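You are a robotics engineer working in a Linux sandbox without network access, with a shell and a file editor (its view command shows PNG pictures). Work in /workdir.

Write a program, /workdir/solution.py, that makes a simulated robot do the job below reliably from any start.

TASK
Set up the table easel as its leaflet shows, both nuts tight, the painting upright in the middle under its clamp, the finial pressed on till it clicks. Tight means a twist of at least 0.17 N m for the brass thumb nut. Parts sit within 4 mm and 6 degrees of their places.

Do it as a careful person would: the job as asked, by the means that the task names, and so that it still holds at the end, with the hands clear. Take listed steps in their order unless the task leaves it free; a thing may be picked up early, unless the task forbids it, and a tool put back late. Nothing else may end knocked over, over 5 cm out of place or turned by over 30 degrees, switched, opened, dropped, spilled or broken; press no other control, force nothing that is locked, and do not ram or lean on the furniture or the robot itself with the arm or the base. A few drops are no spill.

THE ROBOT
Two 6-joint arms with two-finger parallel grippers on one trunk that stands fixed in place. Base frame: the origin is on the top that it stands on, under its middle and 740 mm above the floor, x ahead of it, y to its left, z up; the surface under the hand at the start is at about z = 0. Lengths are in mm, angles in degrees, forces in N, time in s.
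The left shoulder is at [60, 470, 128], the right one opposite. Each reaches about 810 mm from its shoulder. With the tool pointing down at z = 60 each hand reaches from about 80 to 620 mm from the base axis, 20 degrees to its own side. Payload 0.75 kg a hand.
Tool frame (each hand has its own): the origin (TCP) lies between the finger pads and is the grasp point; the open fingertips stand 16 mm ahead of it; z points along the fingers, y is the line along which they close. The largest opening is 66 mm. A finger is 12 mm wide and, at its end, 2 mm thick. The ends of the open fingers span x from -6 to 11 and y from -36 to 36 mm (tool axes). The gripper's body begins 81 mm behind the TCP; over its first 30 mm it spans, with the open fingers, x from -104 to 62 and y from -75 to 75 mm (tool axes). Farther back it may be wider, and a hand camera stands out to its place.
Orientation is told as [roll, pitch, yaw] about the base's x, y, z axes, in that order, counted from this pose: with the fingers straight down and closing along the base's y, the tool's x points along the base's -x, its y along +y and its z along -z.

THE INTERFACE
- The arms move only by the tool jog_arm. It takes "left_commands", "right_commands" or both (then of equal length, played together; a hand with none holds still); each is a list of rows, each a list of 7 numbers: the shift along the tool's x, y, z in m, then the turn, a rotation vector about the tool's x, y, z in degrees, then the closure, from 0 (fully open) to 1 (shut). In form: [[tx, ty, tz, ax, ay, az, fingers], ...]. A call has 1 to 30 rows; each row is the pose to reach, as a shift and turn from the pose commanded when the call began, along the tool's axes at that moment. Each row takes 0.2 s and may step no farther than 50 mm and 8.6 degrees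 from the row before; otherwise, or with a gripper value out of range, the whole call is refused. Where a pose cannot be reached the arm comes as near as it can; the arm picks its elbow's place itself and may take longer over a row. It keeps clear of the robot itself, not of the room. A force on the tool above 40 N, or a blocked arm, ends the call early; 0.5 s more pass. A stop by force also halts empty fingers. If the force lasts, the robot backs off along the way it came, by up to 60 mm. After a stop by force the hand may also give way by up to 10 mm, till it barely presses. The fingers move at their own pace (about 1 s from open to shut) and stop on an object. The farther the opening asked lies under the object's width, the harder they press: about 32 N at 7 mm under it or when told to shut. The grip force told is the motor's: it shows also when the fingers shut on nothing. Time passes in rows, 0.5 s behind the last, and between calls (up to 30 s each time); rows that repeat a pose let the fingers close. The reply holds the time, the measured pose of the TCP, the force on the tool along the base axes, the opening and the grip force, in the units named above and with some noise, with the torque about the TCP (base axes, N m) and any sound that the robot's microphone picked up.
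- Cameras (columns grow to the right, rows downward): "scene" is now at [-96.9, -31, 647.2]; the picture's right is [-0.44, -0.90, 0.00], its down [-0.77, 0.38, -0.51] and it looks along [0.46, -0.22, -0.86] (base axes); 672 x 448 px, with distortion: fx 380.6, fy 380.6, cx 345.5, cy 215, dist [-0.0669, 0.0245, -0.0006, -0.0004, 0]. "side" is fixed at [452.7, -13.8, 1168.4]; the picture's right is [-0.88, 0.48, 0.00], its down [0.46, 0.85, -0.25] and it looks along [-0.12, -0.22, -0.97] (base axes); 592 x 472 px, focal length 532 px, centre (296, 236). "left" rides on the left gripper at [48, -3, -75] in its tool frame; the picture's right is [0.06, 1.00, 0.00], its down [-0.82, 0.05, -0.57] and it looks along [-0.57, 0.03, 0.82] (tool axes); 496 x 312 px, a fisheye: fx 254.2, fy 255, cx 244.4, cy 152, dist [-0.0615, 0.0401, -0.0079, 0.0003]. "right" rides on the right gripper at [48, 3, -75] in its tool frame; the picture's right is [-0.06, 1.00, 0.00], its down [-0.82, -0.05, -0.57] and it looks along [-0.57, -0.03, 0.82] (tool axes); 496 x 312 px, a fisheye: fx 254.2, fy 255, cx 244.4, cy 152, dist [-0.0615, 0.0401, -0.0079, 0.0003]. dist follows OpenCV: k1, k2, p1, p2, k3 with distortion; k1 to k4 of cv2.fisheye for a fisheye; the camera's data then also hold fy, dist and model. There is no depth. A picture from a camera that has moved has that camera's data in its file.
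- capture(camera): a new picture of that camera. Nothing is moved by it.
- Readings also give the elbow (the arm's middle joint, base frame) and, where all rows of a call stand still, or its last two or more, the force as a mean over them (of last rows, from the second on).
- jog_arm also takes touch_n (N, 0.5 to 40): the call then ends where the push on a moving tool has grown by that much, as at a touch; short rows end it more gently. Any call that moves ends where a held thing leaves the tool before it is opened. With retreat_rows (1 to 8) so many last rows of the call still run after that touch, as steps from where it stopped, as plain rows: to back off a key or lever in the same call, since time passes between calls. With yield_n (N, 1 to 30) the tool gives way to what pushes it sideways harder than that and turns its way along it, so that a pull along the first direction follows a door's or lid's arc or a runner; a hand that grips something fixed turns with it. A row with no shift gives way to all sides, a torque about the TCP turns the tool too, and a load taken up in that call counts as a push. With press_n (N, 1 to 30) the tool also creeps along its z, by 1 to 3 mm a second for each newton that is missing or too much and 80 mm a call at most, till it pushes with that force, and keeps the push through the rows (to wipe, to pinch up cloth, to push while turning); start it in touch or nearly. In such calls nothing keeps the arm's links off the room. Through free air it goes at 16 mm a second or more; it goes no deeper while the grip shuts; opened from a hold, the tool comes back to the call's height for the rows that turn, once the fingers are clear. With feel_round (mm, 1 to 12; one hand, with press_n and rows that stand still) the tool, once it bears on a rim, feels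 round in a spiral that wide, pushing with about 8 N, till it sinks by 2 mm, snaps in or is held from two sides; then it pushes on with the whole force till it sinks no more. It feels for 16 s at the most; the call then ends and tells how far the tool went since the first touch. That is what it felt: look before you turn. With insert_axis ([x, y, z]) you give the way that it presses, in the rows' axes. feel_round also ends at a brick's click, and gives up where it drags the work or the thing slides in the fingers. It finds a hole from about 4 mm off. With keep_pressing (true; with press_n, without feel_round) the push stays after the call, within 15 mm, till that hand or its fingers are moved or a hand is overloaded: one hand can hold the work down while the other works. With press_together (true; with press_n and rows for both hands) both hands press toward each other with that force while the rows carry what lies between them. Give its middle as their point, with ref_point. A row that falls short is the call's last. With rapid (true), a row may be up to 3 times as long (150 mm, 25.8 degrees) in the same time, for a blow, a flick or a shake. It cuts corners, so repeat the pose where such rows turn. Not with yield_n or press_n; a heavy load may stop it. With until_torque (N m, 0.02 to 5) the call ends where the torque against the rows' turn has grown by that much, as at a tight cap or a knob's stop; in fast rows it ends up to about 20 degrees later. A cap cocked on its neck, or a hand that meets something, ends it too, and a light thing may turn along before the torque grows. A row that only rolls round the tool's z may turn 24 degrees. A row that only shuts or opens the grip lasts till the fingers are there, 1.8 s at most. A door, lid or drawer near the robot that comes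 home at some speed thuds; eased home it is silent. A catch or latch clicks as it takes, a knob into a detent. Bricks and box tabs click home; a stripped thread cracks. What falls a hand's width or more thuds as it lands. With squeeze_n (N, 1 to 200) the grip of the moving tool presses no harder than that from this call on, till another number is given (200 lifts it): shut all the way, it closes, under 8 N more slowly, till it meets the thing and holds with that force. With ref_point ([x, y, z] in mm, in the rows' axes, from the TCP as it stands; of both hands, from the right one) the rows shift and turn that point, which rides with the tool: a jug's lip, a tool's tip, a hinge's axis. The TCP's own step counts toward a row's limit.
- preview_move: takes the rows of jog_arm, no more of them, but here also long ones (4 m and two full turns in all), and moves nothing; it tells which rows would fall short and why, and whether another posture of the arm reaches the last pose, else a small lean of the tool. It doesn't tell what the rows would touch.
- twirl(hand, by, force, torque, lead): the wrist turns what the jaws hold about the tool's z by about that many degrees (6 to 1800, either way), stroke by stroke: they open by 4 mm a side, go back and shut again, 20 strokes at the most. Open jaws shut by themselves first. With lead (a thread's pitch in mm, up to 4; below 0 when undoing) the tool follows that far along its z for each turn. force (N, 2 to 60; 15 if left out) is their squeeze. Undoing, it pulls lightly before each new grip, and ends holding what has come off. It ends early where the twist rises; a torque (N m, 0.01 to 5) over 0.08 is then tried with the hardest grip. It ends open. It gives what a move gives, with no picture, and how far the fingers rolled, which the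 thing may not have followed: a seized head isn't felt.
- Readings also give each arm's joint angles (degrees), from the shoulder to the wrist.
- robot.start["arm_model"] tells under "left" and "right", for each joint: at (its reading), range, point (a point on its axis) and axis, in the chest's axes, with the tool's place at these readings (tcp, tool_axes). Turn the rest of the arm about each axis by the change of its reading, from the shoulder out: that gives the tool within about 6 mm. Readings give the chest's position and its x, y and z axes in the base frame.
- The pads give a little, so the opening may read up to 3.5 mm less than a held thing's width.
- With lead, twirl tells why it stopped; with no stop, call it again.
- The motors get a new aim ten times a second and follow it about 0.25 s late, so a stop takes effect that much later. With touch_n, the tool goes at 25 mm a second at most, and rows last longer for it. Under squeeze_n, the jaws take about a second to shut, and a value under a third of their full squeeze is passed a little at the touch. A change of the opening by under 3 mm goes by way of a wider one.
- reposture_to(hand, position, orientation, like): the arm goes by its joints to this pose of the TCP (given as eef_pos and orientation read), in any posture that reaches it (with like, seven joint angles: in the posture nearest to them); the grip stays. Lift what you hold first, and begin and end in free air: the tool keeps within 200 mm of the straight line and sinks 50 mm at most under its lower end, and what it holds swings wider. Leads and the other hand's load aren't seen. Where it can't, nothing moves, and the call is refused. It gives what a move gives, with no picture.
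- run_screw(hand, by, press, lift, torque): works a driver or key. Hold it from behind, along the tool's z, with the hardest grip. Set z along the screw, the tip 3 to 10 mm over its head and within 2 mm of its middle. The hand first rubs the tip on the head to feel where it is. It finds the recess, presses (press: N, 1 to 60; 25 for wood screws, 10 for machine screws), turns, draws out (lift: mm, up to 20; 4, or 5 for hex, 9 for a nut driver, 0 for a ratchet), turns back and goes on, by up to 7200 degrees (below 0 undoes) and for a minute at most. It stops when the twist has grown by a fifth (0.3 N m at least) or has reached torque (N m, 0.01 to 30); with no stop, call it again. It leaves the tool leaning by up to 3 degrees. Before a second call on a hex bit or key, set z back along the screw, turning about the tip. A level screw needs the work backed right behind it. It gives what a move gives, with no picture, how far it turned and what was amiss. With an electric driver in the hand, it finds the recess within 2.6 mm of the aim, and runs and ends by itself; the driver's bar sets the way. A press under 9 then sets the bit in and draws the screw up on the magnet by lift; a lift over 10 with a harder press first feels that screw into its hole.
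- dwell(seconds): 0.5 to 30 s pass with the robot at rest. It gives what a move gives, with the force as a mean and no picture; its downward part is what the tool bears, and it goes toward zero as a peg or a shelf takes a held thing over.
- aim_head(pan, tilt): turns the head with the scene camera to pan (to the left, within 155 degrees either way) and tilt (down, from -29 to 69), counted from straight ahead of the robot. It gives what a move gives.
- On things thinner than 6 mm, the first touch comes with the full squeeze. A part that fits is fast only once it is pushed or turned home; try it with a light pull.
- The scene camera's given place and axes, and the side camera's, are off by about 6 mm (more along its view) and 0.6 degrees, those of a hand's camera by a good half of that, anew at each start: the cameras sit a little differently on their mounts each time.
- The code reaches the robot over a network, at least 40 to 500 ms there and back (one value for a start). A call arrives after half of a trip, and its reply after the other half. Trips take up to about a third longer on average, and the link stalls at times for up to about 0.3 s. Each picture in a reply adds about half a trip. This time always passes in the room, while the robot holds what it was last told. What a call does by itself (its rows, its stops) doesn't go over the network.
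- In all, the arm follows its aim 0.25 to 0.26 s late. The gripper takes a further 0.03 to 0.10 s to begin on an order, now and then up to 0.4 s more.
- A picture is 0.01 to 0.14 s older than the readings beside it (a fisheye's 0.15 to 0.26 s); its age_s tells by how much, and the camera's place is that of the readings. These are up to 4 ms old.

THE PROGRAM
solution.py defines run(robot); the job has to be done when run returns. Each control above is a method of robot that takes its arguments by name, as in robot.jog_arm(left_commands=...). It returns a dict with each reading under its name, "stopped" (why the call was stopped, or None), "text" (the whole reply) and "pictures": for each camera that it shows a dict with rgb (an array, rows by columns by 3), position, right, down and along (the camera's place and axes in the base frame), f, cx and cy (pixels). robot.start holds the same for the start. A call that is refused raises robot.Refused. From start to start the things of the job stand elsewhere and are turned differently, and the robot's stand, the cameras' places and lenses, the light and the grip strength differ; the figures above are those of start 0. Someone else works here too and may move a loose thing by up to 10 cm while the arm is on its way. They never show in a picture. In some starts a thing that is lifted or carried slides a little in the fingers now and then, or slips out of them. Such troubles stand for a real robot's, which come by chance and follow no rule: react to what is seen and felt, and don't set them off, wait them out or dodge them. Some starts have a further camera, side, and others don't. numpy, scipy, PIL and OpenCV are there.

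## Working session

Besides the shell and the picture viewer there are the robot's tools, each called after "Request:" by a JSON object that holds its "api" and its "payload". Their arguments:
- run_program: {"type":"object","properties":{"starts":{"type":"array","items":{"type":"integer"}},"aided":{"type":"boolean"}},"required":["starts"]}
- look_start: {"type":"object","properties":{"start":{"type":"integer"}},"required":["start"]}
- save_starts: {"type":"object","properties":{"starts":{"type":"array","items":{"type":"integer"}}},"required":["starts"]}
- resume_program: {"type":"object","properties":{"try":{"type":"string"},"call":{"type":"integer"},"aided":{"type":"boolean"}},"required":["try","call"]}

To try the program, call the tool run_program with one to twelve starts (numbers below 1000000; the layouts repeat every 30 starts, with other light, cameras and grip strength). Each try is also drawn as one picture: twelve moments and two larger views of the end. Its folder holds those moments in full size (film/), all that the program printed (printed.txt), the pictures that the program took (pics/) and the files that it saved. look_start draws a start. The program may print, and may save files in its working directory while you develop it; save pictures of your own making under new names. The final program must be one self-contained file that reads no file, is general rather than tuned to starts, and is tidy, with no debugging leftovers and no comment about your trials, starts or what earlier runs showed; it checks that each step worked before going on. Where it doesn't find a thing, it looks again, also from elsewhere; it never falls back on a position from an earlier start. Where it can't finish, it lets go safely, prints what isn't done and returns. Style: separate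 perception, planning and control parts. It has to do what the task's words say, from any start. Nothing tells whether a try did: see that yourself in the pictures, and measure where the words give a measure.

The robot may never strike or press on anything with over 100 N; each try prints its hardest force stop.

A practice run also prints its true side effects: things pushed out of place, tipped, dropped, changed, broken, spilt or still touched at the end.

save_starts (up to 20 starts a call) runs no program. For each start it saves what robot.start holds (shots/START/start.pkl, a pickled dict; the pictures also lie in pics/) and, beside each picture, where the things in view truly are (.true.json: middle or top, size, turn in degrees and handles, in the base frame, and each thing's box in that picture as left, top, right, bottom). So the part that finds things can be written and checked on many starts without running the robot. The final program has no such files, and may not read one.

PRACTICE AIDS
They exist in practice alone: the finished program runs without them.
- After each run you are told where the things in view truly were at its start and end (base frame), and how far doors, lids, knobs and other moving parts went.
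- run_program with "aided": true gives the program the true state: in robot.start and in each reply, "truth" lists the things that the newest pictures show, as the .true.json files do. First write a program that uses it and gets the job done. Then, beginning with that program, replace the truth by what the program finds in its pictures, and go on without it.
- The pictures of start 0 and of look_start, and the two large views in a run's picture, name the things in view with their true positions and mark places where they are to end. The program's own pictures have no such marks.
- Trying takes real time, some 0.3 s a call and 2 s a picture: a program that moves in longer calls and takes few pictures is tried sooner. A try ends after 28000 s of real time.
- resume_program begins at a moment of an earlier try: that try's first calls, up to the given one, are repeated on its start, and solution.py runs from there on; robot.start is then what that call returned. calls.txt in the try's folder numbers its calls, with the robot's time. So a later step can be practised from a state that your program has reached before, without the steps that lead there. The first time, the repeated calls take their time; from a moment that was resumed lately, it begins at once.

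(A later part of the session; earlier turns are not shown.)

```bash
cd /workdir && cat src/p60_job.py
```

```text
# ----------------------------------------------------------------------------
# Control: the job, step by step
# ----------------------------------------------------------------------------
SEARCH_SPIRAL = [0.42 * np.sqrt(max(count - 1, 0)) * np.array([np.cos(2.4 * count), np.sin(2.4 * count)]) for count in range(24)]
STEADY, NUDGED = spreads(1, 1, 0.1, 0.05, 0.05, 0.4), spreads(6, 6, 0.1, 0.05, 0.05, 4)
LOOK_SPOTS = [np.array([x, y, 0.0]) for y in (-470, -330, -100, 80) for x in (330, 450, 200)]
STROKE, TIGHT, TOO_TIGHT = (-160, 135), 0.24, 0.42


class Job:
    def __init__(self, robot):
        self.robot = robot
        self.arms = {side: Arm(robot, side) for side in SIDES}
        self.room, self.head_error = Room(), np.zeros(3)
        self.easel = self.room.easel

    def obstacles(self, arm, but=None):
        """What is in an arm's way; the other arm counts as parked."""
        other = next(side for side in SIDES if side != arm.side)
        return Bulk.joined([self.room.fixtures, *arm_bulks(other, PARKED, fingers_bulk(FULL_OPENING)),
                            *(thing.bulk for thing in self.room.others(arm.held, but))])

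    def go(self, arm, joints, slack=0.0):
        if joints is None:
            raise Setback("a pose is out of reach")
        arm.regain_aim()
        route = plan_route(arm.side, arm.joints, joints, arm.load, self.obstacles(arm).grown(slack))
        if route is None:
            raise Setback("no free way was found")
        arm.travel(route)
        if np.abs(arm.joints - joints).max() > 2.5:
            arm.lose_aim()
            raise Setback("the arm fell short")

    def park(self, arm):
        if np.abs(arm.joints - PARKED).max() > 3:
            self.go(arm, PARKED)

    def use(self, side):
        """Makes an arm ready for work, with the other one out of its way."""
        arm = self.arms[side]
        self.park(next(other for other in self.arms.values() if other is not arm))
        if not arm.is_calibrated:
            self.calibrate(arm)
        return arm

    def prepare(self):
        for arm in self.arms.values():
            arm.regain_aim()
            arm.closure = 0.0
            raised = next(raised for raised in (arm.joints + (0, -shoulder, -elbow, 0, shoulder + elbow, 0)
                                                for shoulder, elbow in np.linspace((0, 0), (30, 20), 16))
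                          if tool_at(arm.side, raised)[2, 3] > 300)
            arm.travel([arm.joints, np.clip(raised, *JOINT_RANGES.T), PARKED])
        for finder in self.head_views():
            if self.room.furnish(finder):
                self.room.fixtures = Bulk.joined([FIXTURES, find_side_wall(finder)])
                self.room.search(finder)
                return self.look_round(*(step.kind for step in STEPS))
        raise Setback("the base, the rack, the painting or the leaflet wasn't found")

    def head_views(self):
        """Pictures of the table from the head, in one turn of it after the other, with the arms out of the way."""
        for arm in self.arms.values():
            self.park(arm)
        for pan, tilt in ((-28, 58), (-12, 62), (-42, 54)):
            self.robot.aim_head(pan=pan, tilt=tilt)
            view = View(self.robot.capture(camera="scene")["pictures"]["scene"])
            view.pose = moved(view.pose, self.head_error)
            finder = Finder(view, Bulk.joined([OTHER_KIT, *(arm.bulk for arm in self.arms.values())]))
            finder.add(*self.room.things)
            yield finder

    def look_round(self, *kinds):
        """Looks down with a hand's camera on all that was seen only from afar, and further while such parts are missing."""
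        arm, room, spots = self.use("right"), self.room, list(LOOK_SPOTS)
        arm.closure = 0.0
        while spots:
            rough = [thing.frame[:3, 3] for thing in room.things if thing.is_rough and thing.holder is None]
            worths = [sum(np.exp(-np.linalg.norm(place - spot) ** 3 / 150 ** 3) for place in rough) for spot in spots]
            if max(worths) < 0.6 and not set(kinds) & set(room.missing()):
                return
            joints = choose_overlook(arm.side, arm.joints, spots.pop(int(np.argmax(worths))), self.obstacles(arm))
            if joints is not None:
                self.go(arm, joints)
                finder = Finder(arm.look(), OTHER_KIT)
                room.refresh(finder)
                finder.add(*room.things)
                room.search(finder)

    def calibrate(self, arm):
        """Looks at the base from the postures in which the arm is least sure of its camera."""
        base, is_first = self.easel["base"], not any(other.is_calibrated for other in self.arms.values())
        calibration = Calibration(arm.side, base.frame, (12, 12, 2) if is_first else (0.7, 0.7, 0.15))
        postures = viewpoints(arm.side, apply(base.frame, 20 * Z), self.obstacles(arm).grown(15))

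        def worth(joints):
            doubt = np.linalg.slogdet(calibration.expected(joints - arm.offsets)[1])[1]
            return doubt - sweep(arm.side, arm.joints, joints) / 250 - strain(joints)

        arm.closure = 0.0
        for _ in range(min(12, len(postures))):
            self.go(arm, postures.pop(int(np.argmax([worth(joints) for joints in postures]))), slack=12)
            if calibration.add(arm.look(), arm.reading, self.room.others(base)):
                arm.offsets, arm.mount, frame = calibration.unpacked(calibration.state)
                if is_first:
                    error = frame[:3, 3] - base.frame[:3, 3]
                    for thing in self.room.things:
                        thing.frame = moved(thing.frame, error)
                    base.frame, base.is_rough, self.head_error = frame, False, self.head_error + error
            if len(calibration.sightings) == 6 and calibration.fingers:
                arm.is_calibrated = True
                return
        raise Setback("the base wasn't seen well enough to calibrate the %s arm" % arm.side)

    def choose_work(self, step):
        """The loose part that is easiest to bring to the step's seat, its plan, and a spot if it must be relayed."""
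        seat, options = seat_for(step, self.easel), []
        loose = [thing for thing in self.room.things if thing.kind is step.kind and thing.step is None]
        for is_relay, side in ((False, "right"), (False, "left"), (True, "right"), (True, "left")):
            extra = 3.5 * is_relay + 1.5 * (side == "left")
            for thing in loose:
                if min((option[0] for option in options), default=np.inf) > extra + 2 + step.slide / 10:
                    plan, spot = self.plan(side, thing, step, seat, is_relay)
                    options.append((plan.cost + extra, thing, plan, spot))
        cost, thing, plan, spot = min(options, key=lambda option: option[0], default=(np.inf, None, None, None))
        if cost == np.inf:
            raise Setback("no grasp was found" if loose else "the part wasn't found")
        return thing, plan, spot

    def plan(self, side, thing, step, seat, is_relay, near=None):
        obstacles = self.obstacles(self.arms[side], thing)
        if is_relay:
            return plan_relay(side, thing, step, seat, obstacles, near)
        return plan_transfer(side, thing, step, seat, obstacles, near), None

    def sight(self, arm, thing, is_near=False):
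        if not self.room.confirm(Finder(arm.look()), thing, is_near):
            self.room.things.remove(thing)
            raise Setback("the part isn't where it was seen")

    def fetch(self, step):
        """Gets a part for the step into a hand, by way of a spot on the table if need be; tells that arm."""
        for _ in range(8):
            thing, plan, spot = self.choose_work(step)
            arm = self.use(plan.side)
            arm.closure = 1 - opening_for(plan.grasp.width, PICK_PLAY) / FULL_OPENING
            self.go(arm, posture(arm.side, pick_poses(thing, plan.tool)[2]))
            self.sight(arm, thing)
            plan, spot = self.plan(arm.side, thing, step, seat_for(step, self.easel), spot is not None, arm.tool)
            if plan.grasp is None:
                continue
            thing.failed_picks.append(plan.tool)
            if not arm.may_reach(*pick_poses(thing, plan.tool)[::-1]):
                continue
            above = self.grip(arm, thing, plan)
            arm.move(moved(arm.tool, 8 * Z), pace=4, is_free=False)
            arm.move(above, pace=8)
            if spot is None:
                return arm
            self.set_down(arm, spot)
        raise Setback("no grasp was found")

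    def grip(self, arm, thing, plan):
        """Takes hold of a part; tells the pose above it that the hand came from."""
        in_part = inverse(thing.frame) @ plan.tool
        arm.closure = 1 - opening_for(plan.grasp.width, PICK_PLAY) / FULL_OPENING
        self.go(arm, posture(arm.side, pick_poses(thing, plan.tool)[1]))
        self.sight(arm, thing, is_near=True)
        tool, above, _ = pick_poses(thing, thing.frame @ in_part)
        arm.move(above, moved(tool, 5 * unit(above[:3, 3] - tool[:3, 3])), pace=9)
        if np.linalg.norm(arm.miss(tool)[:3]) > 10:
            arm.move(above, is_free=False)
            raise Setback("the fingers met something on their way down")
        arm.settle(tool, tolerance=0.9, pace=4)
        in_hand = inverse(arm.tool) @ thing.frame
        arm.open_to(0)
        if not -4.5 < arm.opening - plan.grasp.width < 2:
            arm.open_to(opening_for(plan.grasp.width, PICK_PLAY))
            arm.move(above)
            raise Setback("the fingers didn't close on the part")
        off_centre = apply(in_hand @ in_part, PINCH)[1]
        thing.failed_picks.clear()
        thing.holder = thing.step and thing.holder
        arm.hold(thing, shift(y=-off_centre) @ in_hand)
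        arm.width = plan.grasp.width
        return above

    def measure_held(self, arm, view):
        """Finds how the part really sits in the fingers: about as it was taken, or else it has slipped."""
        at_pinch = pose(-PINCH) @ arm.in_hand
        fit = locate(view, arm.held.kind, arm.held.frame, carried(SLIP, at_pinch), self.easel.values(), 5, rides_along=True)
        if fit.share < 0.45:
            raise Setback("the part wasn't seen in the fingers")
        frame = steadied(fit, arm.tool @ arm.as_taken, carried(GRIP, at_pinch))
        if frame is None:
            frame, arm.as_taken = fit.frame, inverse(arm.tool) @ fit.frame
        arm.held.frame, arm.in_hand = frame, inverse(arm.tool) @ frame

    def seating(self, arm, step, seat, near=None):
        choice = choose_seating(arm.side, step, seat, arm.in_hand, arm.width, self.obstacles(arm), near)
        if choice.label is None:
            raise Setback("the part can't be seated as it is held")
        return choice.label

    def measure(self, arm, step, doubt):
        """Measures the held part, the base and the parts that guide the held one in one picture."""
        view = arm.look()
        self.measure_held(arm, view)
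        shows_base = self.room.measure_base(view, STEADY)
        for guide in (self.easel[name] for name, _ in step.gates if name != "base"):
            fit = locate(view, guide.kind, guide.frame, doubt, self.room.others(guide), rides_along=shows_base)
            if fit.share > 0.5 and fit.count > 30:
                guide.frame = fit.frame

    def bring(self, arm, step):
        """Takes the held part to just above where it goes on; tells the step for its turn, and the height to let go at."""
        seat, obstacles = seat_for(step, self.easel), self.obstacles(arm)
        like, release = self.seating(arm, step, seat)
        self.go(arm, posture(arm.side, choose_lookout(arm.side, step, seat @ like, arm.in_hand, arm.load, self.easel,
                                                      arm.last_view, obstacles)))
        self.measure(arm, step, PLAY)
        seat = seat_for(step, self.easel)
        like, release = self.seating(arm, step, seat, arm.tool)
        arm.move(*(seat @ shift(z=height) @ like @ inverse(arm.in_hand) for height in (step.entry + HOVER, step.entry + 7)), pace=10)
        return step._replace(place=step.place @ like), release

    def pass_gate(self, arm, step, index):
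        """Feels the held part into a close fit with light pecks; tells how far aside of the gate it went in."""
        above, below, inside = (mouth_frame(step, index, height) for height in (PECK_ABOVE, PECK_BELOW, PECK_INSIDE))
        for aside in SEARCH_SPIRAL:
            line = gate_frame(step, index, self.easel) @ shift(*aside)
            arm.settle(line @ shift(z=PECK_ABOVE), arm.in_hand @ above, tolerance=0.6, pace=5)
            if arm.push(line, PECK_BELOW, below)[2] < -1.8:
                arm.push(line, PECK_INSIDE, inside)
                self.measure_held(arm, arm.look())
                miss = arm.miss(line, arm.in_hand @ inside)
                if miss[2] < -3.5:
                    return aside + miss[:2] / 2
            arm.push(line, PECK_ABOVE + 1, above, pace=4)
            self.measure(arm, step, PLAY / 9)
        raise Setback("the part doesn't go in")

    def slide(self, arm, line, bottom):
        """Slides the held part down a line's z to a height; where it binds, it is lifted and tried a little aside.
        Tells whether it got there."""
        for count, aside in enumerate(SEARCH_SPIRAL[1:7]):
            if count:
                arm.push(line, arm.miss(line, arm.in_hand)[2] + 3)
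                self.measure_held(arm, arm.look())
            height = aim = arm.miss(line, arm.in_hand)[2]
            while height < aim + 3.5 and aim > bottom:
                aim = max(min(height, aim) - 9, bottom)
                height = arm.push(line @ shift(*aside), aim, pace=3)[2]
            if height < bottom + 4.5:
                return True
        return False

    def pass_gates(self, arm, step):
        """Takes the held part through its gates; tells the line along which it has gone in."""
        aside = np.zeros(2)
        for index, (_, point) in enumerate(step.gates):
            seat, height = seat_for(step, self.easel), apply(inverse(step.place), point)[2]
            if arm.miss(seat, arm.in_hand)[2] > height + 15 and not self.slide(arm, seat @ shift(*aside), height + 8):
                raise Setback("the part binds on its way down")
            aside = self.pass_gate(arm, step, index) / len(step.gates)
        return seat_for(step, self.easel) @ shift(*aside)

    def lower(self, arm, step, line, release):
        """Takes the held part, which is through its gates, down to the height to let go at or as far as it goes."""
        self.slide(arm, line @ step.snug, release or -2.5)
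        self.measure_held(arm, arm.look())
        miss = arm.miss(line, arm.in_hand)
        deepest_gate = min(apply(inverse(step.place), point)[2] for _, point in step.gates)
        if np.hypot(*miss[:2]) > 9 or miss[2] > deepest_gate - 2.5 or np.hypot(*miss[3:5]) > 8:
            raise Setback("the part has slid in the fingers instead of going in")

    def press_on(self, arm, line):
        """Pushes the held finial down its dowel, a little harder each time, till it clicks."""
        for height in (1, -2, -4, -6, -8, -10):
            if arm.has_clicked:
                return
            arm.push(line, height)
        if not arm.has_clicked:
            raise Setback("the finial doesn't click")

    def regrip(self, arm, nut, step):
        """Lets go of a nut on its stud, winds the wrist back and takes the nut anew; tells its height over its seat."""
        arm.held = None
        arm.open_to(opening_for(arm.width, RELEASE_PLAY))
        arm.roll(STROKE[0] - arm.joints[5])
        fit = locate(arm.look(), NUT, nut.frame, spreads(1.5, 1.5, 1.5, 1, 1, 0.1), self.room.others(nut))
        seat = seat_for(step, self.easel)
        place = apply(inverse(seat), fit.frame[:3, 3])
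        if fit.share < 0.4 or np.hypot(*place[:2]) > 7:
            raise Setback("the nut has left its stud")
        nut.frame = pose(fit.frame[:3, 3], seat)
        upright = turn(np.degrees(np.cross(arm.tool[:3, 2], -seat[:3, 2]))) @ arm.tool[:3, :3]
        arm.settle(pose(apply(nut.frame, 21 * Z), upright), tolerance=0.6, pace=4)
        arm.open_to(0)
        arm.hold(nut, inverse(arm.tool) @ nut.frame)
        return place[2]

    def tighten(self, arm):
        """Turns a nut that has begun to bear a little further; tells whether it stood against a firm twist."""
        twists = []
        while len(twists) < 10 and sum(twist > TOO_TIGHT for twist in twists) < 2:
            arm.roll(3)
            twists.append(arm.twist)
        arm.roll(-2)
        return sorted(twists)[-2] > TIGHT

    def screw_on(self, arm, step):
        """Runs the held nut down its stud, stroke by stroke, till it is tight."""
        nut, height = arm.held, step.entry
        for _ in range(20):
            try:
                arm.roll(STROKE[1] - arm.joints[5], until_torque=0.15)
            except Interrupted:
                if self.tighten(arm) and height < 3:
                    return
            height = self.regrip(arm, nut, step)
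        raise Setback("the nut doesn't come tight")

    def let_go(self, arm, clear):
        """Opens the fingers and draws them off along the part's z, by so much at least."""
        thing, arm.held = arm.held, None
        start, up = arm.tool, thing.frame[:3, 2]
        arm.closure = 1 - opening_for(arm.width, RELEASE_PLAY) / FULL_OPENING
        arm.follow([arm.joints] * 3, is_free=False)
        arm.move(moved(start, up * max(clear, clear_height(thing.kind, arm.in_hand))), pace=9)

    def set_down(self, arm, spot):
        like, _ = self.seating(arm, on_table(arm.held.kind), spot)
        self.go(arm, posture(arm.side, spot @ shift(z=HOVER) @ like @ inverse(arm.in_hand)))
        self.measure_held(arm, arm.look())
        self.slide(arm, spot @ like, -2)
        self.let_go(arm, HOVER)

    def inspect(self, arm, thing):
        """Looks at a part on the easel from aside; tells how high over its seat it is."""
        arm.closure = 0.0
        obstacles = self.obstacles(arm)
        for joints in choose_inspections(arm.side, arm.joints, thing, self.easel, arm.last_view, obstacles)[:4]:
            self.go(arm, joints)
            view = arm.look()
            shows_base = self.room.measure_base(view, NUDGED)
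            seat = seat_for(thing.step, self.easel)
            fit = locate(view, thing.kind, seat, STUCK, self.room.others(thing), 6, rides_along=shows_base)
            if fit.share > 0.5 and fit.count > 20:
                thing.frame = fit.frame
                return apply(inverse(seat), fit.frame[:3, 3])[2]
        raise Setback("the part isn't seen on the easel")

    def reseat(self, arm, thing):
        """Takes a part that hangs on its way down anew, and slides it further."""
        step, seat = thing.step, seat_for(thing.step, self.easel)
        plan = plan_transfer(arm.side, thing, step, seat, self.obstacles(arm, thing), arm.tool)
        if plan.grasp is None:
            raise Setback("no grasp was found")
        self.grip(arm, thing, plan)
        like, release = self.seating(arm, step, seat, arm.tool)
        self.slide(arm, seat @ like @ step.snug, release or -2.5)
        self.let_go(arm, HOVER)

    def mount(self, step):
        arm = self.fetch(step)
        thing, arm.heard = arm.held, ""
        step, release = self.bring(arm, step)
        line = self.pass_gates(arm, step)
        if step.kind is NUT:
            self.screw_on(arm, step)
        elif step.kind is FINIAL:
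            self.press_on(arm, line)
        else:
            self.lower(arm, step, line, release)
        self.let_go(arm, step.entry + HOVER - release)
        thing.step, thing.frame, thing.holder = step, seat_for(step, self.easel), self.easel["base"]
        self.easel[step.name] = thing
        for _ in range(3):
            if self.inspect(arm, thing) < 2.8:
                thing.frame = seat_for(step, self.easel)
                return
            self.reseat(arm, thing)
        raise Setback("the part doesn't come down to its seat")
```

```bash
cd /workdir && cat src/p30_vision.py src/p35_calib.py
```

```text
# ----------------------------------------------------------------------------
# Perception: lenses, and the fit of a shape's edges to a picture
# ----------------------------------------------------------------------------
class View:
    """One picture with its lens. Points are given in the camera's own axes."""

    ZOOM = 2
    GAMMA = 2.2

    def __init__(self, picture, place=None, doubt=np.zeros((6, 6)), blockers=()):
        """The camera's place may be known better than it is told; doubt is its covariance."""
        self.doubt, self.blockers = doubt, list(blockers)
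        self.rgb = np.asarray(picture["rgb"], np.float32)
        self.size = np.array(self.rgb.shape[1::-1])
        self.focal = np.array([picture["f"], picture.get("fy", picture["f"])], float)
        self.centre = np.array([picture["cx"], picture["cy"]], float)
        self.fisheye = picture.get("model") == "fisheye"
        self.dist = np.array(picture.get("dist", np.zeros(5)), float)
        u, _, vt = np.linalg.svd(np.array([picture["right"], picture["down"], picture["along"]], float).T)
        self.pose = pose(picture["position"], u @ vt) if place is None else place
        red, green, blue = np.moveaxis(cv2.GaussianBlur((self.rgb / 255) ** self.GAMMA, (0, 0), 0.6), 2, 0)
        channels = np.dstack([(red + green + blue) / 3, red - blue, green - (red + blue) / 2])
        self.level = self.GAMMA * (cv2.GaussianBlur(channels[..., 0], (0, 0), 1.5) + 0.18 ** self.GAMMA)
        large = cv2.resize(channels, None, fx=self.ZOOM, fy=self.ZOOM, interpolation=cv2.INTER_CUBIC)
        self.slopes = [cv2.Sobel(large, cv2.CV_32F, i, 1 - i, scale=self.ZOOM / 8) for i in (1, 0)]

    def _fisheye_gain(self, angle):
        return np.polyval(np.r_[self.dist[3::-1], 1], angle ** 2)

    def _distort(self, x, y):
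        k1, k2, p1, p2, k3 = self.dist
        r2 = np.minimum(x * x + y * y, 4.0)
        gain = 1 + r2 * (k1 + r2 * (k2 + r2 * k3))
        return x * gain + 2 * p1 * x * y + p2 * (r2 + 2 * x * x), y * gain + p1 * (r2 + 2 * y * y) + 2 * p2 * x * y

    def project(self, points):
        x, y, z = np.moveaxis(points, -1, 0)
        if self.fisheye:
            off_axis = np.maximum(np.hypot(x, y), 1e-9)
            angle = np.minimum(np.arctan2(off_axis, z), 1.4)
            scale = angle * self._fisheye_gain(angle) / off_axis
            x, y = x * scale, y * scale
        else:
            x, y = self._distort(x / np.maximum(z, 1e-3), y / np.maximum(z, 1e-3))
        return np.stack([x, y], axis=-1) * self.focal + self.centre

    def rays(self, pixels):
        seen_x, seen_y = np.moveaxis((np.asarray(pixels, float) - self.centre) / self.focal, -1, 0)
        if self.fisheye:
            seen = angle = np.maximum(np.hypot(seen_x, seen_y), 1e-9)
            for _ in range(8):
                angle = seen / self._fisheye_gain(angle)
            return np.stack([seen_x * np.sin(angle) / seen, seen_y * np.sin(angle) / seen, np.cos(angle)], axis=-1)
        x, y = seen_x, seen_y
        for _ in range(10):
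            bent_x, bent_y = self._distort(x, y)
            x, y = x + seen_x - bent_x, y + seen_y - bent_y
        return unit(np.stack([x, y, np.ones_like(x)], axis=-1))

    def shows(self, pixels, margin=3):
        inside = np.all((pixels > margin) & (pixels < self.size - 1 - margin), axis=-1)
        if self.fisheye:
            inside &= np.linalg.norm((pixels - self.centre) / self.focal, axis=-1) < 0.97
        return inside

    def colours(self, pixels):
        return sample(self.rgb, pixels)

    def edge_strength(self, pixels, normals):
        """How sharply the colour changes across the normals, and only across them, at rows of pixels."""
        along_x, along_y = (sample(slope, (pixels + 0.5) * self.ZOOM - 0.5) for slope in self.slopes)
        nx, ny = normals[..., :1], normals[..., 1:]
        across = np.linalg.norm(along_x * nx + along_y * ny, axis=-1)
        along = np.linalg.norm(along_y * nx - along_x * ny, axis=-1)
        return np.maximum(across - 0.7 * along, 0)

    def edge_merits(self):
        """For each direction of the normal, a map of how much each pixel looks like an edge (0 to 1)."""
        along_x, along_y = (cv2.resize(slope, tuple(self.size), interpolation=cv2.INTER_AREA) for slope in self.slopes)
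        xx, xy, yy = ((a * b).sum(axis=2) for a, b in ((along_x, along_x), (along_x, along_y), (along_y, along_y)))
        maps = []
        for angle in np.arange(DIRECTIONS) * np.pi / DIRECTIONS:
            cos, sin = np.float32(np.cos(angle)), np.float32(np.sin(angle))
            across = np.maximum(xx * cos * cos + 2 * xy * cos * sin + yy * sin * sin, 0)
            contrast = np.maximum(np.sqrt(across) - 0.7 * np.sqrt(np.maximum(xx + yy - across, 0)), 0) / self.level
            maps.append(np.pad(contrast / (contrast + CLEAR_EDGE), MARGIN))
        return np.array(maps)

    def slid_merits(self, pixels, normals, extent):
        """The mean merit of edge pixels, for every slide of them all by up to extent (columns, rows)."""
        direction = np.round(np.arctan2(normals[:, 1], normals[:, 0]) * DIRECTIONS / np.pi).astype(int) % DIRECTIONS
        windows = np.lib.stride_tricks.sliding_window_view(self.edge_merits, tuple(2 * extent[::-1] + 1), axis=(1, 2))
        corner = np.clip(np.round(pixels).astype(int) + MARGIN - extent, 0, np.array(windows.shape[2:0:-1]) - 1)
        return windows[direction, corner[:, 1], corner[:, 0]].mean(axis=0)


DIRECTIONS, MARGIN = 12, 60
FAINT_EDGE, CLEAR_EDGE, SWELL = 0.018, 0.07, 0.25


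def sample(image, pixels):
    """The image's values at an array of (column, row) places."""
    flat = np.asarray(pixels, np.float32).reshape(-1, 2)
    width = 4096
    grid = np.resize(flat, (len(flat) // width + 1, width, 2))
    values = cv2.remap(image, grid, None, cv2.INTER_LINEAR, borderMode=cv2.BORDER_REPLICATE)
    return values.reshape((-1,) + image.shape[2:])[:len(flat)].reshape(np.shape(pixels)[:-1] + image.shape[2:])


def visible_edges(view, shape, frame, blockers=()):
    """Edge points, tangents and outward directions (in the shape's axes) that the view shows with the shape at frame."""
    eye = inverse(frame)[:3, 3]
    points, tangents, outward = shape.edges(eye)
    pixels = view.project(apply(frame, points))
    keep = np.flatnonzero(view.shows(pixels) & (np.linalg.norm(np.cross(tangents, unit(eye - points)), axis=1) > 0.06))
    lifted = (points + 0.15 * outward)[keep]
    hidden = shape.hides(lifted, eye)
    for other, other_frame in blockers:
        relative = inverse(other_frame) @ frame
        hidden |= other.hides(apply(relative, lifted), apply(relative, eye))
    keep = keep[~hidden]
    keep = keep[np.sort(np.unique(np.round(pixels[keep]) @ (1, 4096), return_index=True)[1])]
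    return points[keep], tangents[keep], outward[keep]


def edge_pixels(view, frames, points, tangents):
    """Where edge points lie in the picture, and the normals there; for one frame or a stack of them."""
    rotation, position = np.swapaxes(frames[..., :3, :3], -1, -2), frames[..., None, :3, 3]
    pixels = view.project(points @ rotation + position)
    along = unit(view.project((points + 0.2 * tangents) @ rotation + position) - pixels)
    return pixels, np.stack([-along[..., 1], along[..., 0]], axis=-1)


def find_edges(view, pixels, normals, reach):
    """For each pixel, the offset along its normal to the likeliest edge, and that edge's clearness (0 to 1)."""
    steps = np.arange(-reach - 0.5, reach + 0.75, 0.5)
    places = pixels[:, None] + steps[:, None] * normals[:, None]
    strength = view.edge_strength(places, normals[:, None])
    before, at, after = strength[:, :-2], strength[:, 1:-1], strength[:, 2:]
    contrast = at / sample(view.level, places[:, 1:-1])
    merit = ((at >= before) & (at > after)) * np.sqrt(contrast) * np.exp(-0.5 * (steps[1:-1] / (0.7 * reach)) ** 2)
    rows, best = np.arange(len(pixels)), merit.argmax(axis=1)
    before, at, after = before[rows, best], at[rows, best], after[rows, best]
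    offsets = steps[1:-1][best] + 0.25 * (after - before) / np.maximum(2 * at - before - after, 1e-6)
    clearness = np.clip((contrast[rows, best] - FAINT_EDGE) / (CLEAR_EDGE - FAINT_EDGE), 0, 1) * (merit[rows, best] > 0)
    return np.where(clearness > 0, offsets, 0), clearness


def pixel_rates(view, frame, points):
    """How points move in the picture with a twist of their shape: an array of points by 2 by 6."""
    pixels = view.project(apply(frame, points))
    return np.stack([view.project(apply(frame @ from_twist(0.01 * twist), points)) - pixels for twist in np.eye(6)], -1) / 0.01


def edge_rates(view, frame, points, normals, outward):
    """How edge points move along their normals with a twist of their shape and, seventh, as it swells."""
    rates = np.einsum("ni,nij->nj", normals, pixel_rates(view, frame, points))
    return np.c_[rates, (rates[:, :3] * outward).sum(axis=1)]


def with_swell(covariance):
    """The information of a prior on a shape's twist and on how much fatter it shows than it is."""
    information = np.pad(np.linalg.inv(covariance), (0, 1))
    information[6, 6] = SWELL ** -2
    return information


def spreads(*sigmas):
    return np.diag(np.square(np.array(sigmas, float)))


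def carried(covariance, frame):
    """A twist's covariance, told anew for a frame that rides along and lies at frame."""
    back = frame[:3, :3].T
    lever = np.cross(np.eye(3), frame[:3, 3]).T * np.pi / 180
    adjoint = np.block([[back, back @ lever], [np.zeros((3, 3)), back]])
    return adjoint @ covariance @ adjoint.T


ROUGH, FINE = spreads(10, 10, 0.3, 0.2, 0.2, 7), spreads(2, 2, 0.3, 0.2, 0.2, 2)
PLAY, STUCK = spreads(0.7, 0.7, 0.4, 1.2, 1.2, 1.5), spreads(1, 1, 9, 2, 2, 2)
GRIP, SLIP = spreads(0.9, 0.5, 0.7, 1.5, 2.5, 1.5), spreads(3, 0.6, 4, 1.5, 5, 1.5)
"""Covariances: of a part on the table, seen from afar and from near; of one on the easel, seated or maybe not;
and of one in the fingers, as taken or maybe slipped, told in the tool's axes at the pinch."""

Fit = collections.namedtuple("Fit", "frame covariance share count")


def fit_shape(view, shape, guess, covariance, blockers=(), start=None, reaches=(5, 3.5, 2.5, 2, 1.5)):
    """Lays the shape's edges on the picture's. The guess and its covariance weigh in as prior knowledge.

    The fit tells the frame, its covariance, and the share and count of edge points that were matched.
    """
    prior = with_swell(covariance)
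    frame = guess if start is None else start
    information, matched = prior, np.zeros(1)
    for reach in reaches:
        points, tangents, outward = visible_edges(view, shape, frame, blockers)
        if len(points) < 8:
            return Fit(guess, covariance, 0.0, 0)
        pixels, normals = edge_pixels(view, frame, points, tangents)
        offsets, clearness = find_edges(view, pixels, normals, reach)
        rates = edge_rates(view, frame, points, normals, outward)
        away = np.r_[to_twist(inverse(guess) @ frame), 0]
        change = np.zeros(7)
        for softness in np.array([0.7, 0.45, 0.3, 0.3]) * reach:
            weights = clearness / (1 + ((offsets - rates @ change) / softness) ** 2) ** 2
            information = prior + rates.T @ (rates * weights[:, None])
            change = np.linalg.solve(information, rates.T @ (weights * offsets) - prior @ away)
        frame = frame @ from_twist(change[:6])
        matched = (clearness > 0.1) & (np.abs(offsets - rates @ change) < 0.8)
    return Fit(frame, np.linalg.inv(information)[:6, :6], matched.mean(), int(matched.sum()))


def search_shape(view, shape, guess, covariance, blockers=(), tries=3):
    """Like fit_shape, for a guess that may be far off: first slides the edges over the picture, in steps along
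    the doubt that changes their pattern the most."""
    points, tangents, _ = visible_edges(view, shape, guess, blockers)
    if len(points) < 8:
        return Fit(guess, covariance, 0.0, 0)
    every = max(1, len(points) // 150)
    points, tangents = points[::every], tangents[::every]
    root = np.linalg.cholesky(covariance)
    rates = pixel_rates(view, guess, points) @ root
    slide_rates = rates.mean(axis=0)
    _, gains, doubts = np.linalg.svd((rates - slide_rates).reshape(-1, 6) / np.sqrt(len(points)), full_matrices=False)
    scatter = slide_rates @ doubts[1:].T @ doubts[1:] @ slide_rates.T + np.eye(2)
    extent = np.minimum(np.ceil(3 * np.sqrt(np.diag(scatter))), MARGIN).astype(int)
    slides = np.stack(np.meshgrid(*(np.arange(-side, side + 1) for side in extent)), axis=-1).reshape(-1, 2)
    distances = np.einsum("ni,ij,nj->n", slides, np.linalg.inv(scatter), slides)
    twist_for_slide = root @ doubts[1:].T @ doubts[1:] @ slide_rates.T @ np.linalg.inv(scatter)
    count = min(int(2.7 * gains[0] / 1.3), 25)
    starts = []
    for amount in np.arange(-count, count + 1) * 2.7 / (count + 0.5):
        frame = guess @ from_twist(amount * root @ doubts[0])
        pixels, normals = edge_pixels(view, frame, points, tangents)
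        scores = view.slid_merits(pixels, normals, extent).ravel() * np.exp(-0.012 * (distances + amount ** 2))
        for _ in range(tries):
            best = scores.argmax()
            starts.append((scores[best], frame, pixels.mean(axis=0) + slides[best], twist_for_slide @ slides[best]))
            scores = scores * (np.abs(slides - slides[best]).max(axis=1) > 3)
    fits = []
    for _, frame, aim, twist in sorted(starts, key=lambda start: -start[0])[:tries]:
        frame = moved(frame, guess[:3, :3] @ twist[:3]) @ pose(rotation=turn(twist[3:]))
        centre = apply(frame, points.mean(axis=0))
        miss = aim - view.project(apply(frame, points)).mean(axis=0)
        frame = moved(frame, view.rays(view.project(centre) + miss) * np.linalg.norm(centre) - centre)
        fits.append(fit_shape(view, shape, guess, covariance, blockers, frame))
    prior = np.linalg.inv(covariance)
    aways = [to_twist(inverse(guess) @ fit.frame) for fit in fits]
    return max(zip(fits, aways), key=lambda pair: pair[0].share - 0.003 * pair[1] @ prior @ pair[1])[0]


def locate(view, kind, frame, doubt, others=(), tries=3, rides_along=False):
    """Searches for a part about a frame in the room, with the other things in the way; the fit is told in the room."""
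    to_camera = inverse(view.pose)
    guess = to_camera @ frame
    blockers = view.blockers + [(other.kind.shape, to_camera @ other.frame) for other in others]
    fit = search_shape(view, kind.shape, guess, doubt if rides_along else doubt + carried(view.doubt, guess), blockers, tries)
    return fit._replace(frame=view.pose @ fit.frame)


def steadied(fit, frame, doubt):
    """The fit's frame drawn toward another that is known within a doubt; None if the two can't be the same."""
    away = to_twist(inverse(frame) @ fit.frame)
    weighed = np.linalg.solve(doubt + fit.covariance, away)
    return frame @ from_twist(doubt @ weighed) if away @ weighed < 16 else None


def doubt_left(view, kind, frame, doubt, blockers, point):
    """The variances along a part's axes that would stay for a point of it if the view showed the part at frame."""
    points, tangents, outward = visible_edges(view, kind.shape, frame, blockers)
    rates = edge_rates(view, frame, points, edge_pixels(view, frame, points, tangents)[1], outward)
    return np.diag(carried(np.linalg.inv(with_swell(doubt) + 0.5 * rates.T @ rates)[:6, :6], pose(point)))[:3]
# ----------------------------------------------------------------------------
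# Perception: what an arm's joint readings and its camera's mount are off by
# ----------------------------------------------------------------------------
MOUNT_DOUBT = spreads(4, 4, 7, 0.3, 0.3, 0.3)
POSE_NOISE = spreads(0.45, 0.45, 0.45, 0.1, 0.1, 0.1)


def whitener(covariance):
    return np.linalg.inv(np.linalg.cholesky(covariance))


class Calibration:
    """Fits the joints' offsets, the camera's mount and the base's place on the table to sightings of the base."""

    def __init__(self, side, base, base_sigmas):
        self.side, self.rough_base = side, base
        self.sigmas = np.array([0.6, 0.6, 0.6, 3, 3, 3, *np.sqrt(np.diag(MOUNT_DOUBT)), *base_sigmas])
        self.state, self.covariance = np.zeros(15), spreads(*self.sigmas)
        self.sightings, self.fingers = [], None

    def unpacked(self, state):
        return state[:6], NOMINAL_MOUNT[self.side] @ from_twist(state[6:12]), self.rough_base @ lying(*state[12:])

    def base_in_camera(self, state, reading):
        offsets, mount, base = self.unpacked(state)
        return inverse(tool_at(self.side, reading + offsets) @ mount) @ base

    def expected(self, reading):
        """Where the camera should see the base at these joint readings, and the covariance of that."""
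        frame = self.base_in_camera(self.state, reading)
        rates = np.array([to_twist(inverse(frame) @ self.base_in_camera(self.state + 0.01 * step, reading)) / 0.01
                          for step in np.eye(15)]).T
        return frame, rates @ self.covariance @ rates.T + carried(POSE_NOISE, frame)

    def residuals(self, state):
        parts = [state / self.sigmas]
        for reading, frame, weight in self.sightings:
            parts.append(weight @ to_twist(inverse(frame) @ self.base_in_camera(state, reading)))
        if self.fingers:
            miss = to_twist(inverse(self.unpacked(state)[1] @ self.fingers.frame))
            parts.append(whitener(self.fingers.covariance) @ miss)
        return np.concatenate(parts)

    def add(self, view, reading, others):
        """Takes up a picture made with open fingers; tells whether the base showed in it."""
        tool = inverse(NOMINAL_MOUNT[self.side])
        fingers = search_shape(view, OPEN_FINGERS, tool, carried(MOUNT_DOUBT, tool), tries=6)
        if fingers.share > (self.fingers.share if self.fingers else 0.6):
            self.fingers = fingers
            self.solve()
        guess, doubt = self.expected(reading)
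        _, mount, base = self.unpacked(self.state)
        blockers = finger_blockers(mount, FULL_OPENING)
        blockers += [(other.kind.shape, guess @ inverse(base) @ other.frame) for other in others]
        fit = search_shape(view, BASE.shape, guess, 2 * doubt + spreads(1, 1, 1, 0.3, 0.3, 0.3), blockers, tries=8)
        if fit.share < 0.62 or fit.count < 120:
            return False
        self.sightings.append((reading, fit.frame, whitener(fit.covariance + carried(POSE_NOISE, fit.frame))))
        self.solve()
        return True

    def solve(self):
        result = least_squares(self.residuals, self.state, loss="soft_l1", f_scale=2.5, xtol=1e-4)
        self.state, self.covariance = result.x, np.linalg.inv(result.jac.T @ result.jac)
```

```bash
cd /workdir && cat src/p32_find.py src/p37_room.py
```

```text
# ----------------------------------------------------------------------------
# Perception: finding things anywhere in a picture, by colour and outline
# ----------------------------------------------------------------------------
TABLE = np.array([(-20.0, 620.0), (-660.0, 280.0)])
COLOURS = {"light wood": ((0.09, 0.36), (-0.56, -0.15), (-0.85, 2)), "dark wood": ((0.12, 0.7), (-0.6, -0.04), (-2.6, -0.35)),
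           "brass": ((0.03, 0.4), (-3, -0.48), (-1.6, 2)), "green": ((-0.4, -0.055), (-0.3, -0.04), (-1.3, 0.3)),
           "painted": ((-1, -0.035), (-1.5, 0.2), (-1.2, 2)), "white": ((-0.05, 0.08), (-0.15, 0.03), (0.09, 2)),
           "red": ((0.28, 3), (-0.22, 0.3), (-2, 2)), "blue": ((-2, 0.1), (-0.05, 3), (-2.5, -0.12))}
"""The ranges of log(red / green), log(blue / green) and log(green), counted from the table's grey."""

Find = collections.namedtuple("Find", "merit frame")


def table_grid(spacing, limits=TABLE):
    xs, ys = np.meshgrid(*(np.arange(low, high, spacing) for low, high in limits))
    return np.c_[xs.ravel(), ys.ravel(), np.zeros(xs.size)]


@functools.cache
def probes(kind):
    """Points well within a part for each of its colours, and points that span its outline."""
    chance, inner = np.random.default_rng(0), collections.defaultdict(list)
    for solid, colour in zip(kind.shape.solids, kind.colours):
        points = apply(solid.frame, chance.uniform(*solid.bounds, size=(400, 3)))
        depth = min(1.5, np.ptp(solid.bounds, axis=0).min() / 4)
        points = points[(solid.distance(points) < -depth) & kind.shape.contains(points)]
        inner[colour].extend(points[:int(np.ptp(solid.bounds, axis=0).prod() ** (1 / 3) * 3) + 1])
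    hull = kind.shape.points[ConvexHull(kind.shape.points).vertices]
    return ({colour: chance.permutation(points)[:48] for colour, points in inner.items()}, chance.permutation(hull)[:32])


class Finder:
    """Looks for things in a view, apart from what is known to show in it."""

    def __init__(self, view, hiding=Bulk()):
        self.view, self.to_camera, self.known, self.maps = view, inverse(view.pose), [], {}
        self.free = view.shows(np.dstack(np.meshgrid(*map(np.arange, view.size))), 1).astype(np.float32)
        self.cover(Bulk.joined([hiding, *(shape.bulk.at(view.pose @ frame) for shape, frame in view.blockers)]))
        red, green, blue = np.moveaxis(np.log(cv2.GaussianBlur(view.rgb, (0, 0), 0.7) + 8), 2, 0)
        tones = np.dstack([red - green, blue - green, green])
        pixels = self.pixels(table_grid(12))
        table = sample(tones, pixels[view.shows(pixels)])
        table = table[(table[:, 2] > np.log(70)) & (np.abs(table[:, :2]).max(axis=1) < 0.18)]
        self.tones = tones - (np.median(table, axis=0) if len(table) else np.float32([0, 0, 4.9]))
        burnt = self.tones[red > np.log(250)]
        self.tones[red > np.log(250), 0] = np.maximum(burnt[:, 0], np.minimum(-0.8 * burnt[:, 1], 0.2))

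    def pixels(self, points):
        return self.view.project(apply(self.to_camera, points))

    def cover(self, bulk):
        corners = np.array(list(itertools.product(np.linspace(-1, 1, 3), repeat=3)))
        for frame, half in zip(bulk.frames, bulk.halves):
            pixels = self.pixels(apply(frame, corners * half))
            if self.view.shows(pixels).any():
                outline = cv2.convexHull(np.clip(pixels, -2000, 2000).round().astype(np.int32))
                cv2.fillConvexPoly(self.free, outline, 0.0)

    def add(self, *things):
        self.known += things
        self.cover(Bulk.joined(thing.bulk.grown(12 if thing.kind is LEAFLET else 2) for thing in things))

    def shown(self, kind, frame, others):
        """The pixels of those points within a part that are in view and that no other thing hides, and their share."""
        points = apply(self.to_camera @ frame, next(iter(probes(kind)[0].values())))
        pixels = self.view.project(points)
        is_shown = self.view.shows(pixels)
        for shape, place in self.view.blockers + [(other.kind.shape, self.to_camera @ other.frame) for other in others]:
            is_shown &= ~shape.hides(apply(inverse(place), points), inverse(place)[:3, 3])
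        return pixels[is_shown], is_shown.mean()

    def colour_share(self, kind, frame, others):
        pixels, share = self.shown(kind, frame, others)
        return sample(self.likeness(kind.colours[0]), pixels).mean() if share else 0.0

    def likeness(self, colour):
        """A map of how much each pixel has the colour (0 to 1)."""
        if colour not in self.maps and colour == "printed":
            paper = cv2.morphologyEx(self.tones[..., 2], cv2.MORPH_CLOSE, np.ones((9, 9)))
            ink = cv2.GaussianBlur(np.minimum(paper - self.tones[..., 2], 0.3), (0, 0), 3)
            ink = cv2.morphologyEx(ink, cv2.MORPH_CLOSE, np.ones((15, 15)))
            self.maps[colour] = np.clip(np.minimum(ink / 0.04 - 0.5, paper / 0.1 + 1.5), 0, 1)
        if colour not in self.maps:
            low, high = np.float32(COLOURS[colour]).T
            within = np.minimum(self.tones - low, high - self.tones) / np.float32([0.04, 0.06, 0.12])
            self.maps[colour] = np.clip(within.min(axis=2) + 0.5, 0, 1)
        return self.maps[colour]

    def share(self, colour, pixels):
        """For rows of pixels, how much of the free ones have the colour, and how much of them is free."""
        free = sample(self.free, pixels)
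        return (sample(self.likeness(colour), pixels) * free).sum(axis=1) / (free.sum(axis=1) + 1), free.mean(axis=1)

    def colour_merits(self, kind, frame, shifts):
        """For shifts of a frame: how much more a part there would have its colour within its outline than round it."""
        inner, hull = probes(kind)
        merits = np.zeros(len(shifts))
        for colour, points in inner.items():
            share, free = self.share(colour, self.pixels(shifts[:, None] + apply(frame, points)))
            merits += share * np.minimum(2 * free, 0.7 + 0.3 * free) / len(inner)
        likely = np.flatnonzero(merits > 0.25)
        if len(likely):
            angles = np.arange(16) * np.pi / 8
            ways = np.c_[np.cos(angles), np.sin(angles)]
            pixels = self.pixels(shifts[likely, None] + apply(frame, hull))
            rim = np.take_along_axis(pixels, (pixels @ ways.T).argmax(axis=1)[..., None], axis=1) + 3.5 * ways
            rim = np.concatenate([rim + share * (np.roll(rim, 1, axis=1) - rim) for share in (0.2, 0.5, 0.8)], axis=1)
            merits[likely] -= 0.8 * self.share(kind.colours[0], rim)[0]
        return merits

    def guesses(self, kind, rests, limits):
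        """Frames of a part that rests on the table in one of some poses, by colour alone, the best first."""
        colour, points = next(iter(probes(kind)[0].items()))
        near, found = cv2.blur(self.likeness(colour) * self.free, (9, 9)), []
        grid = table_grid(2 + min(np.prod(np.sort(kind.shape.high - kind.shape.low)[:2]) ** 0.5 / 8, 10), limits)
        pixels = functools.cache(lambda height: self.pixels(grid + height * Z))
        for rest in rests:
            middle = apply(rest, points.mean(axis=0))
            spots = grid[sample(near, pixels(round(middle[2]))) > 0.04] - middle * (1, 1, 0)
            merits = self.colour_merits(kind, rest, spots)
            found += [Find(merits[index], moved(rest, spots[index])) for index in np.argsort(-merits)[:60]]
        return sorted((find for find in found if find.merit > 0.2), key=lambda find: -find.merit)

    def verified(self, kind, frame):
        """The fit of a part's edges about a frame, with the merit of edges and colour together."""
        doubt = lying_doubt(frame, 3 + kind.shape.radius / 15, 5)
        fit = locate(self.view, kind, frame, doubt, self.known, 3 + int(kind.shape.radius / 40), rides_along=True)
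        return Find(min(fit.share, fit.count / 16) + self.colour_merits(kind, fit.frame, np.zeros((1, 3)))[0], fit.frame)

    def find(self, kind, rests, limits=TABLE):
        """The best fit of a part in one of its resting poses."""
        tried, best = [], Find(0.0, None)
        for guess in self.guesses(kind, rests, limits):
            if len(tried) > 4 + len(rests) / 12 or guess.merit + 1.15 < best.merit:
                break
            if not any(is_alike(kind, guess.frame, other) for other in tried):
                tried.append(guess.frame)
                best = max(best, self.verified(kind, guess.frame), key=lambda find: find.merit)
        return best


def upright_poses(kind):
    return [spin(Z, yaw) for yaw in np.arange(0, kind.symmetry or 1, 15 if kind.shape.radius < 40 else 7.5)]


def lying_doubt(frame, across, yaw):
    """The covariance of a part that rests on the table in whatever pose, told in its own axes."""
    return carried(spreads(across, across, 0.3, 0.2, 0.2, yaw), pose(rotation=frame))


def is_alike(kind, frame, other):
    """Whether a part would show about the same at two frames."""
    away = np.linalg.norm(apply(frame, kind.shape.centre) - apply(other, kind.shape.centre))
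    return away < 8 + kind.shape.radius / 10 and any(np.trace(frame[:3, :3].T @ (other @ like)[:3, :3]) > 2.7
                                                    for like in kind.turns)


def find_side_wall(finder):
    """The bulk of the wall at the robot's right, from the shaded line where it meets the table."""
    lines = list(itertools.product(np.arange(-720.0, -550, 2), np.arange(-6, 6.1, 0.5)))
    along = np.linspace(-200, 300, 60)[:, None] * X
    points = np.array([apply(lying(250, y, yaw), along) for y, yaw in lines])
    table, wall = (finder.pixels(points + aside * Y) for aside in (7, -7))
    free = sample(finder.free, table) * sample(finder.free, wall)
    steps = np.minimum(np.abs(sample(finder.tones, table) - sample(finder.tones, wall)).sum(axis=2), 0.3)
    y, yaw = lines[np.argmax((steps * free).sum(axis=1) / (free.sum(axis=1) + 10))]
    return Bulk.of([(-900, 700), (-300, 8), (0, 1200)]).at(lying(250, y, yaw))
# ----------------------------------------------------------------------------
# Perception: what stands where
# ----------------------------------------------------------------------------
OTHER_KIT = Bulk.of([(150, 700), (290, 700), (0, 85)], [(350, 700), (245, 290), (0, 85)])
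FIXTURES = Bulk.joined([Bulk.of([(720, 900), (-900, 900), (0, 1200)], [(-50, 50), (-50, 50), (0, 35)],
                                [(-150, 26), (-40, 40), (0, 900)], [(-200, 20), (-130, 110), (560, 900)]),
                        OTHER_KIT, *(PEDESTAL_BULK.at(pose(shoulder)) for shoulder in SHOULDER.values())])
"""The back wall, the head with its pole and foot, the other kit's end of the table, and the arms' pedestals."""


class Room:
    """The fixtures, the things on the table, and by their names the parts of the easel as far as it is built."""

    FOUND = 1.25

    def __init__(self):
        self.fixtures, self.things, self.easel = FIXTURES, [], {}

    def others(self, *but):
        return [thing for thing in self.things if thing not in but]

    def of_kind(self, kind):
        return [thing for thing in self.things if thing.kind is kind]

    def missing(self):
        """The kinds of the kit's parts whose place isn't known, large ones first."""
        wanted = collections.Counter(step.kind for step in STEPS) - collections.Counter(thing.kind for thing in self.things)
        return sorted(wanted.elements(), key=lambda kind: -np.prod(kind.shape.high - kind.shape.low))

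    def move(self, thing, frame):
        """Notes a thing's new frame; what stands in or on it goes along."""
        for rider in self.things:
            if rider.holder is thing:
                rider.frame = frame @ inverse(thing.frame) @ rider.frame
        thing.frame = frame

    def note(self, finder, kind, frame, holder=None):
        thing = Thing(kind, frame, holder)
        self.things.append(thing)
        finder.add(thing)
        return thing

    def furnish(self, finder):
        """Finds the base, the rack, the painting on its stand and the leaflet; tells whether all are known now."""
        facing = [spin(Z, yaw) for yaw in range(-130, -49, 5)]
        for kind, looks, poses in ((BASE, BASE, upright_poses(BASE)), (RACK, FULL_RACK, upright_poses(FULL_RACK)),
                                   (STAND, FULL_STAND, facing), (LEAFLET, LEAFLET, facing)):
            found = Find(0.0, None) if self.of_kind(kind) else finder.find(looks, poses, TABLE + ((0, 100), (0, 0)))
            if found.merit > self.FOUND - 0.15:
                thing = self.note(finder, kind, found.frame)
                for part, place in CONTENTS.get(kind, ()):
                    self.note(finder, part, found.frame @ place, thing)
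                if kind is BASE:
                    self.easel["base"], thing.step = thing, BASE_STEP
        return all(self.of_kind(kind) for kind in (BASE, RACK, STAND, LEAFLET))

    def search(self, finder):
        """Notes the missing parts that show."""
        for kind in self.missing():
            found = finder.find(kind, upright_poses(kind))
            if found.merit > self.FOUND:
                self.note(finder, kind, found.frame)

    def confirm(self, finder, thing, is_near=False):
        """Measures a thing anew in a hand's view; tells whether it showed about where it was thought to be."""
        doubt = lying_doubt(thing.frame, *((2, 2) if is_near else (10, 7) if thing.is_rough else (5, 4)))
        yaws = MISTAKABLE.get(thing.kind, (0,)) if thing.is_rough else (0,)
        fit = max((locate(finder.view, thing.kind, thing.frame @ spin(Z, yaw), doubt, self.others(thing), 6) for yaw in yaws),
                  key=lambda fit: fit.share)
        colour = finder.colour_share(thing.kind, fit.frame, self.others(thing))
        if fit.count < 12 or colour < 0.2 or fit.share < 0.6 - 0.3 * colour:
            return False
        self.move(thing, fit.frame)
        thing.is_rough = False
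        return True

    def refresh(self, finder):
        """Measures the things that a hand's view shows well and that were seen only from afar; forgets those that are gone."""
        for thing in [thing for thing in self.things if thing.is_rough]:
            if finder.shown(thing.kind, thing.frame, self.others(thing))[1] > (0.8 if thing.kind.grasps else 0.25):
                if not self.confirm(finder, thing) and thing.kind.grasps and thing.holder is None:
                    self.things.remove(thing)

    def measure_base(self, view, doubt):
        """Finds the base anew in a picture, and with it all that stands on it; tells whether it showed."""
        base = self.easel["base"]
        fit = locate(view, BASE, lying(*base.frame[:2, 3], yaw_of(base.frame)), doubt, self.others(base))
        if fit.share < 0.55 or fit.count < 60:
            return False
        self.move(base, fit.frame)
        return True
```

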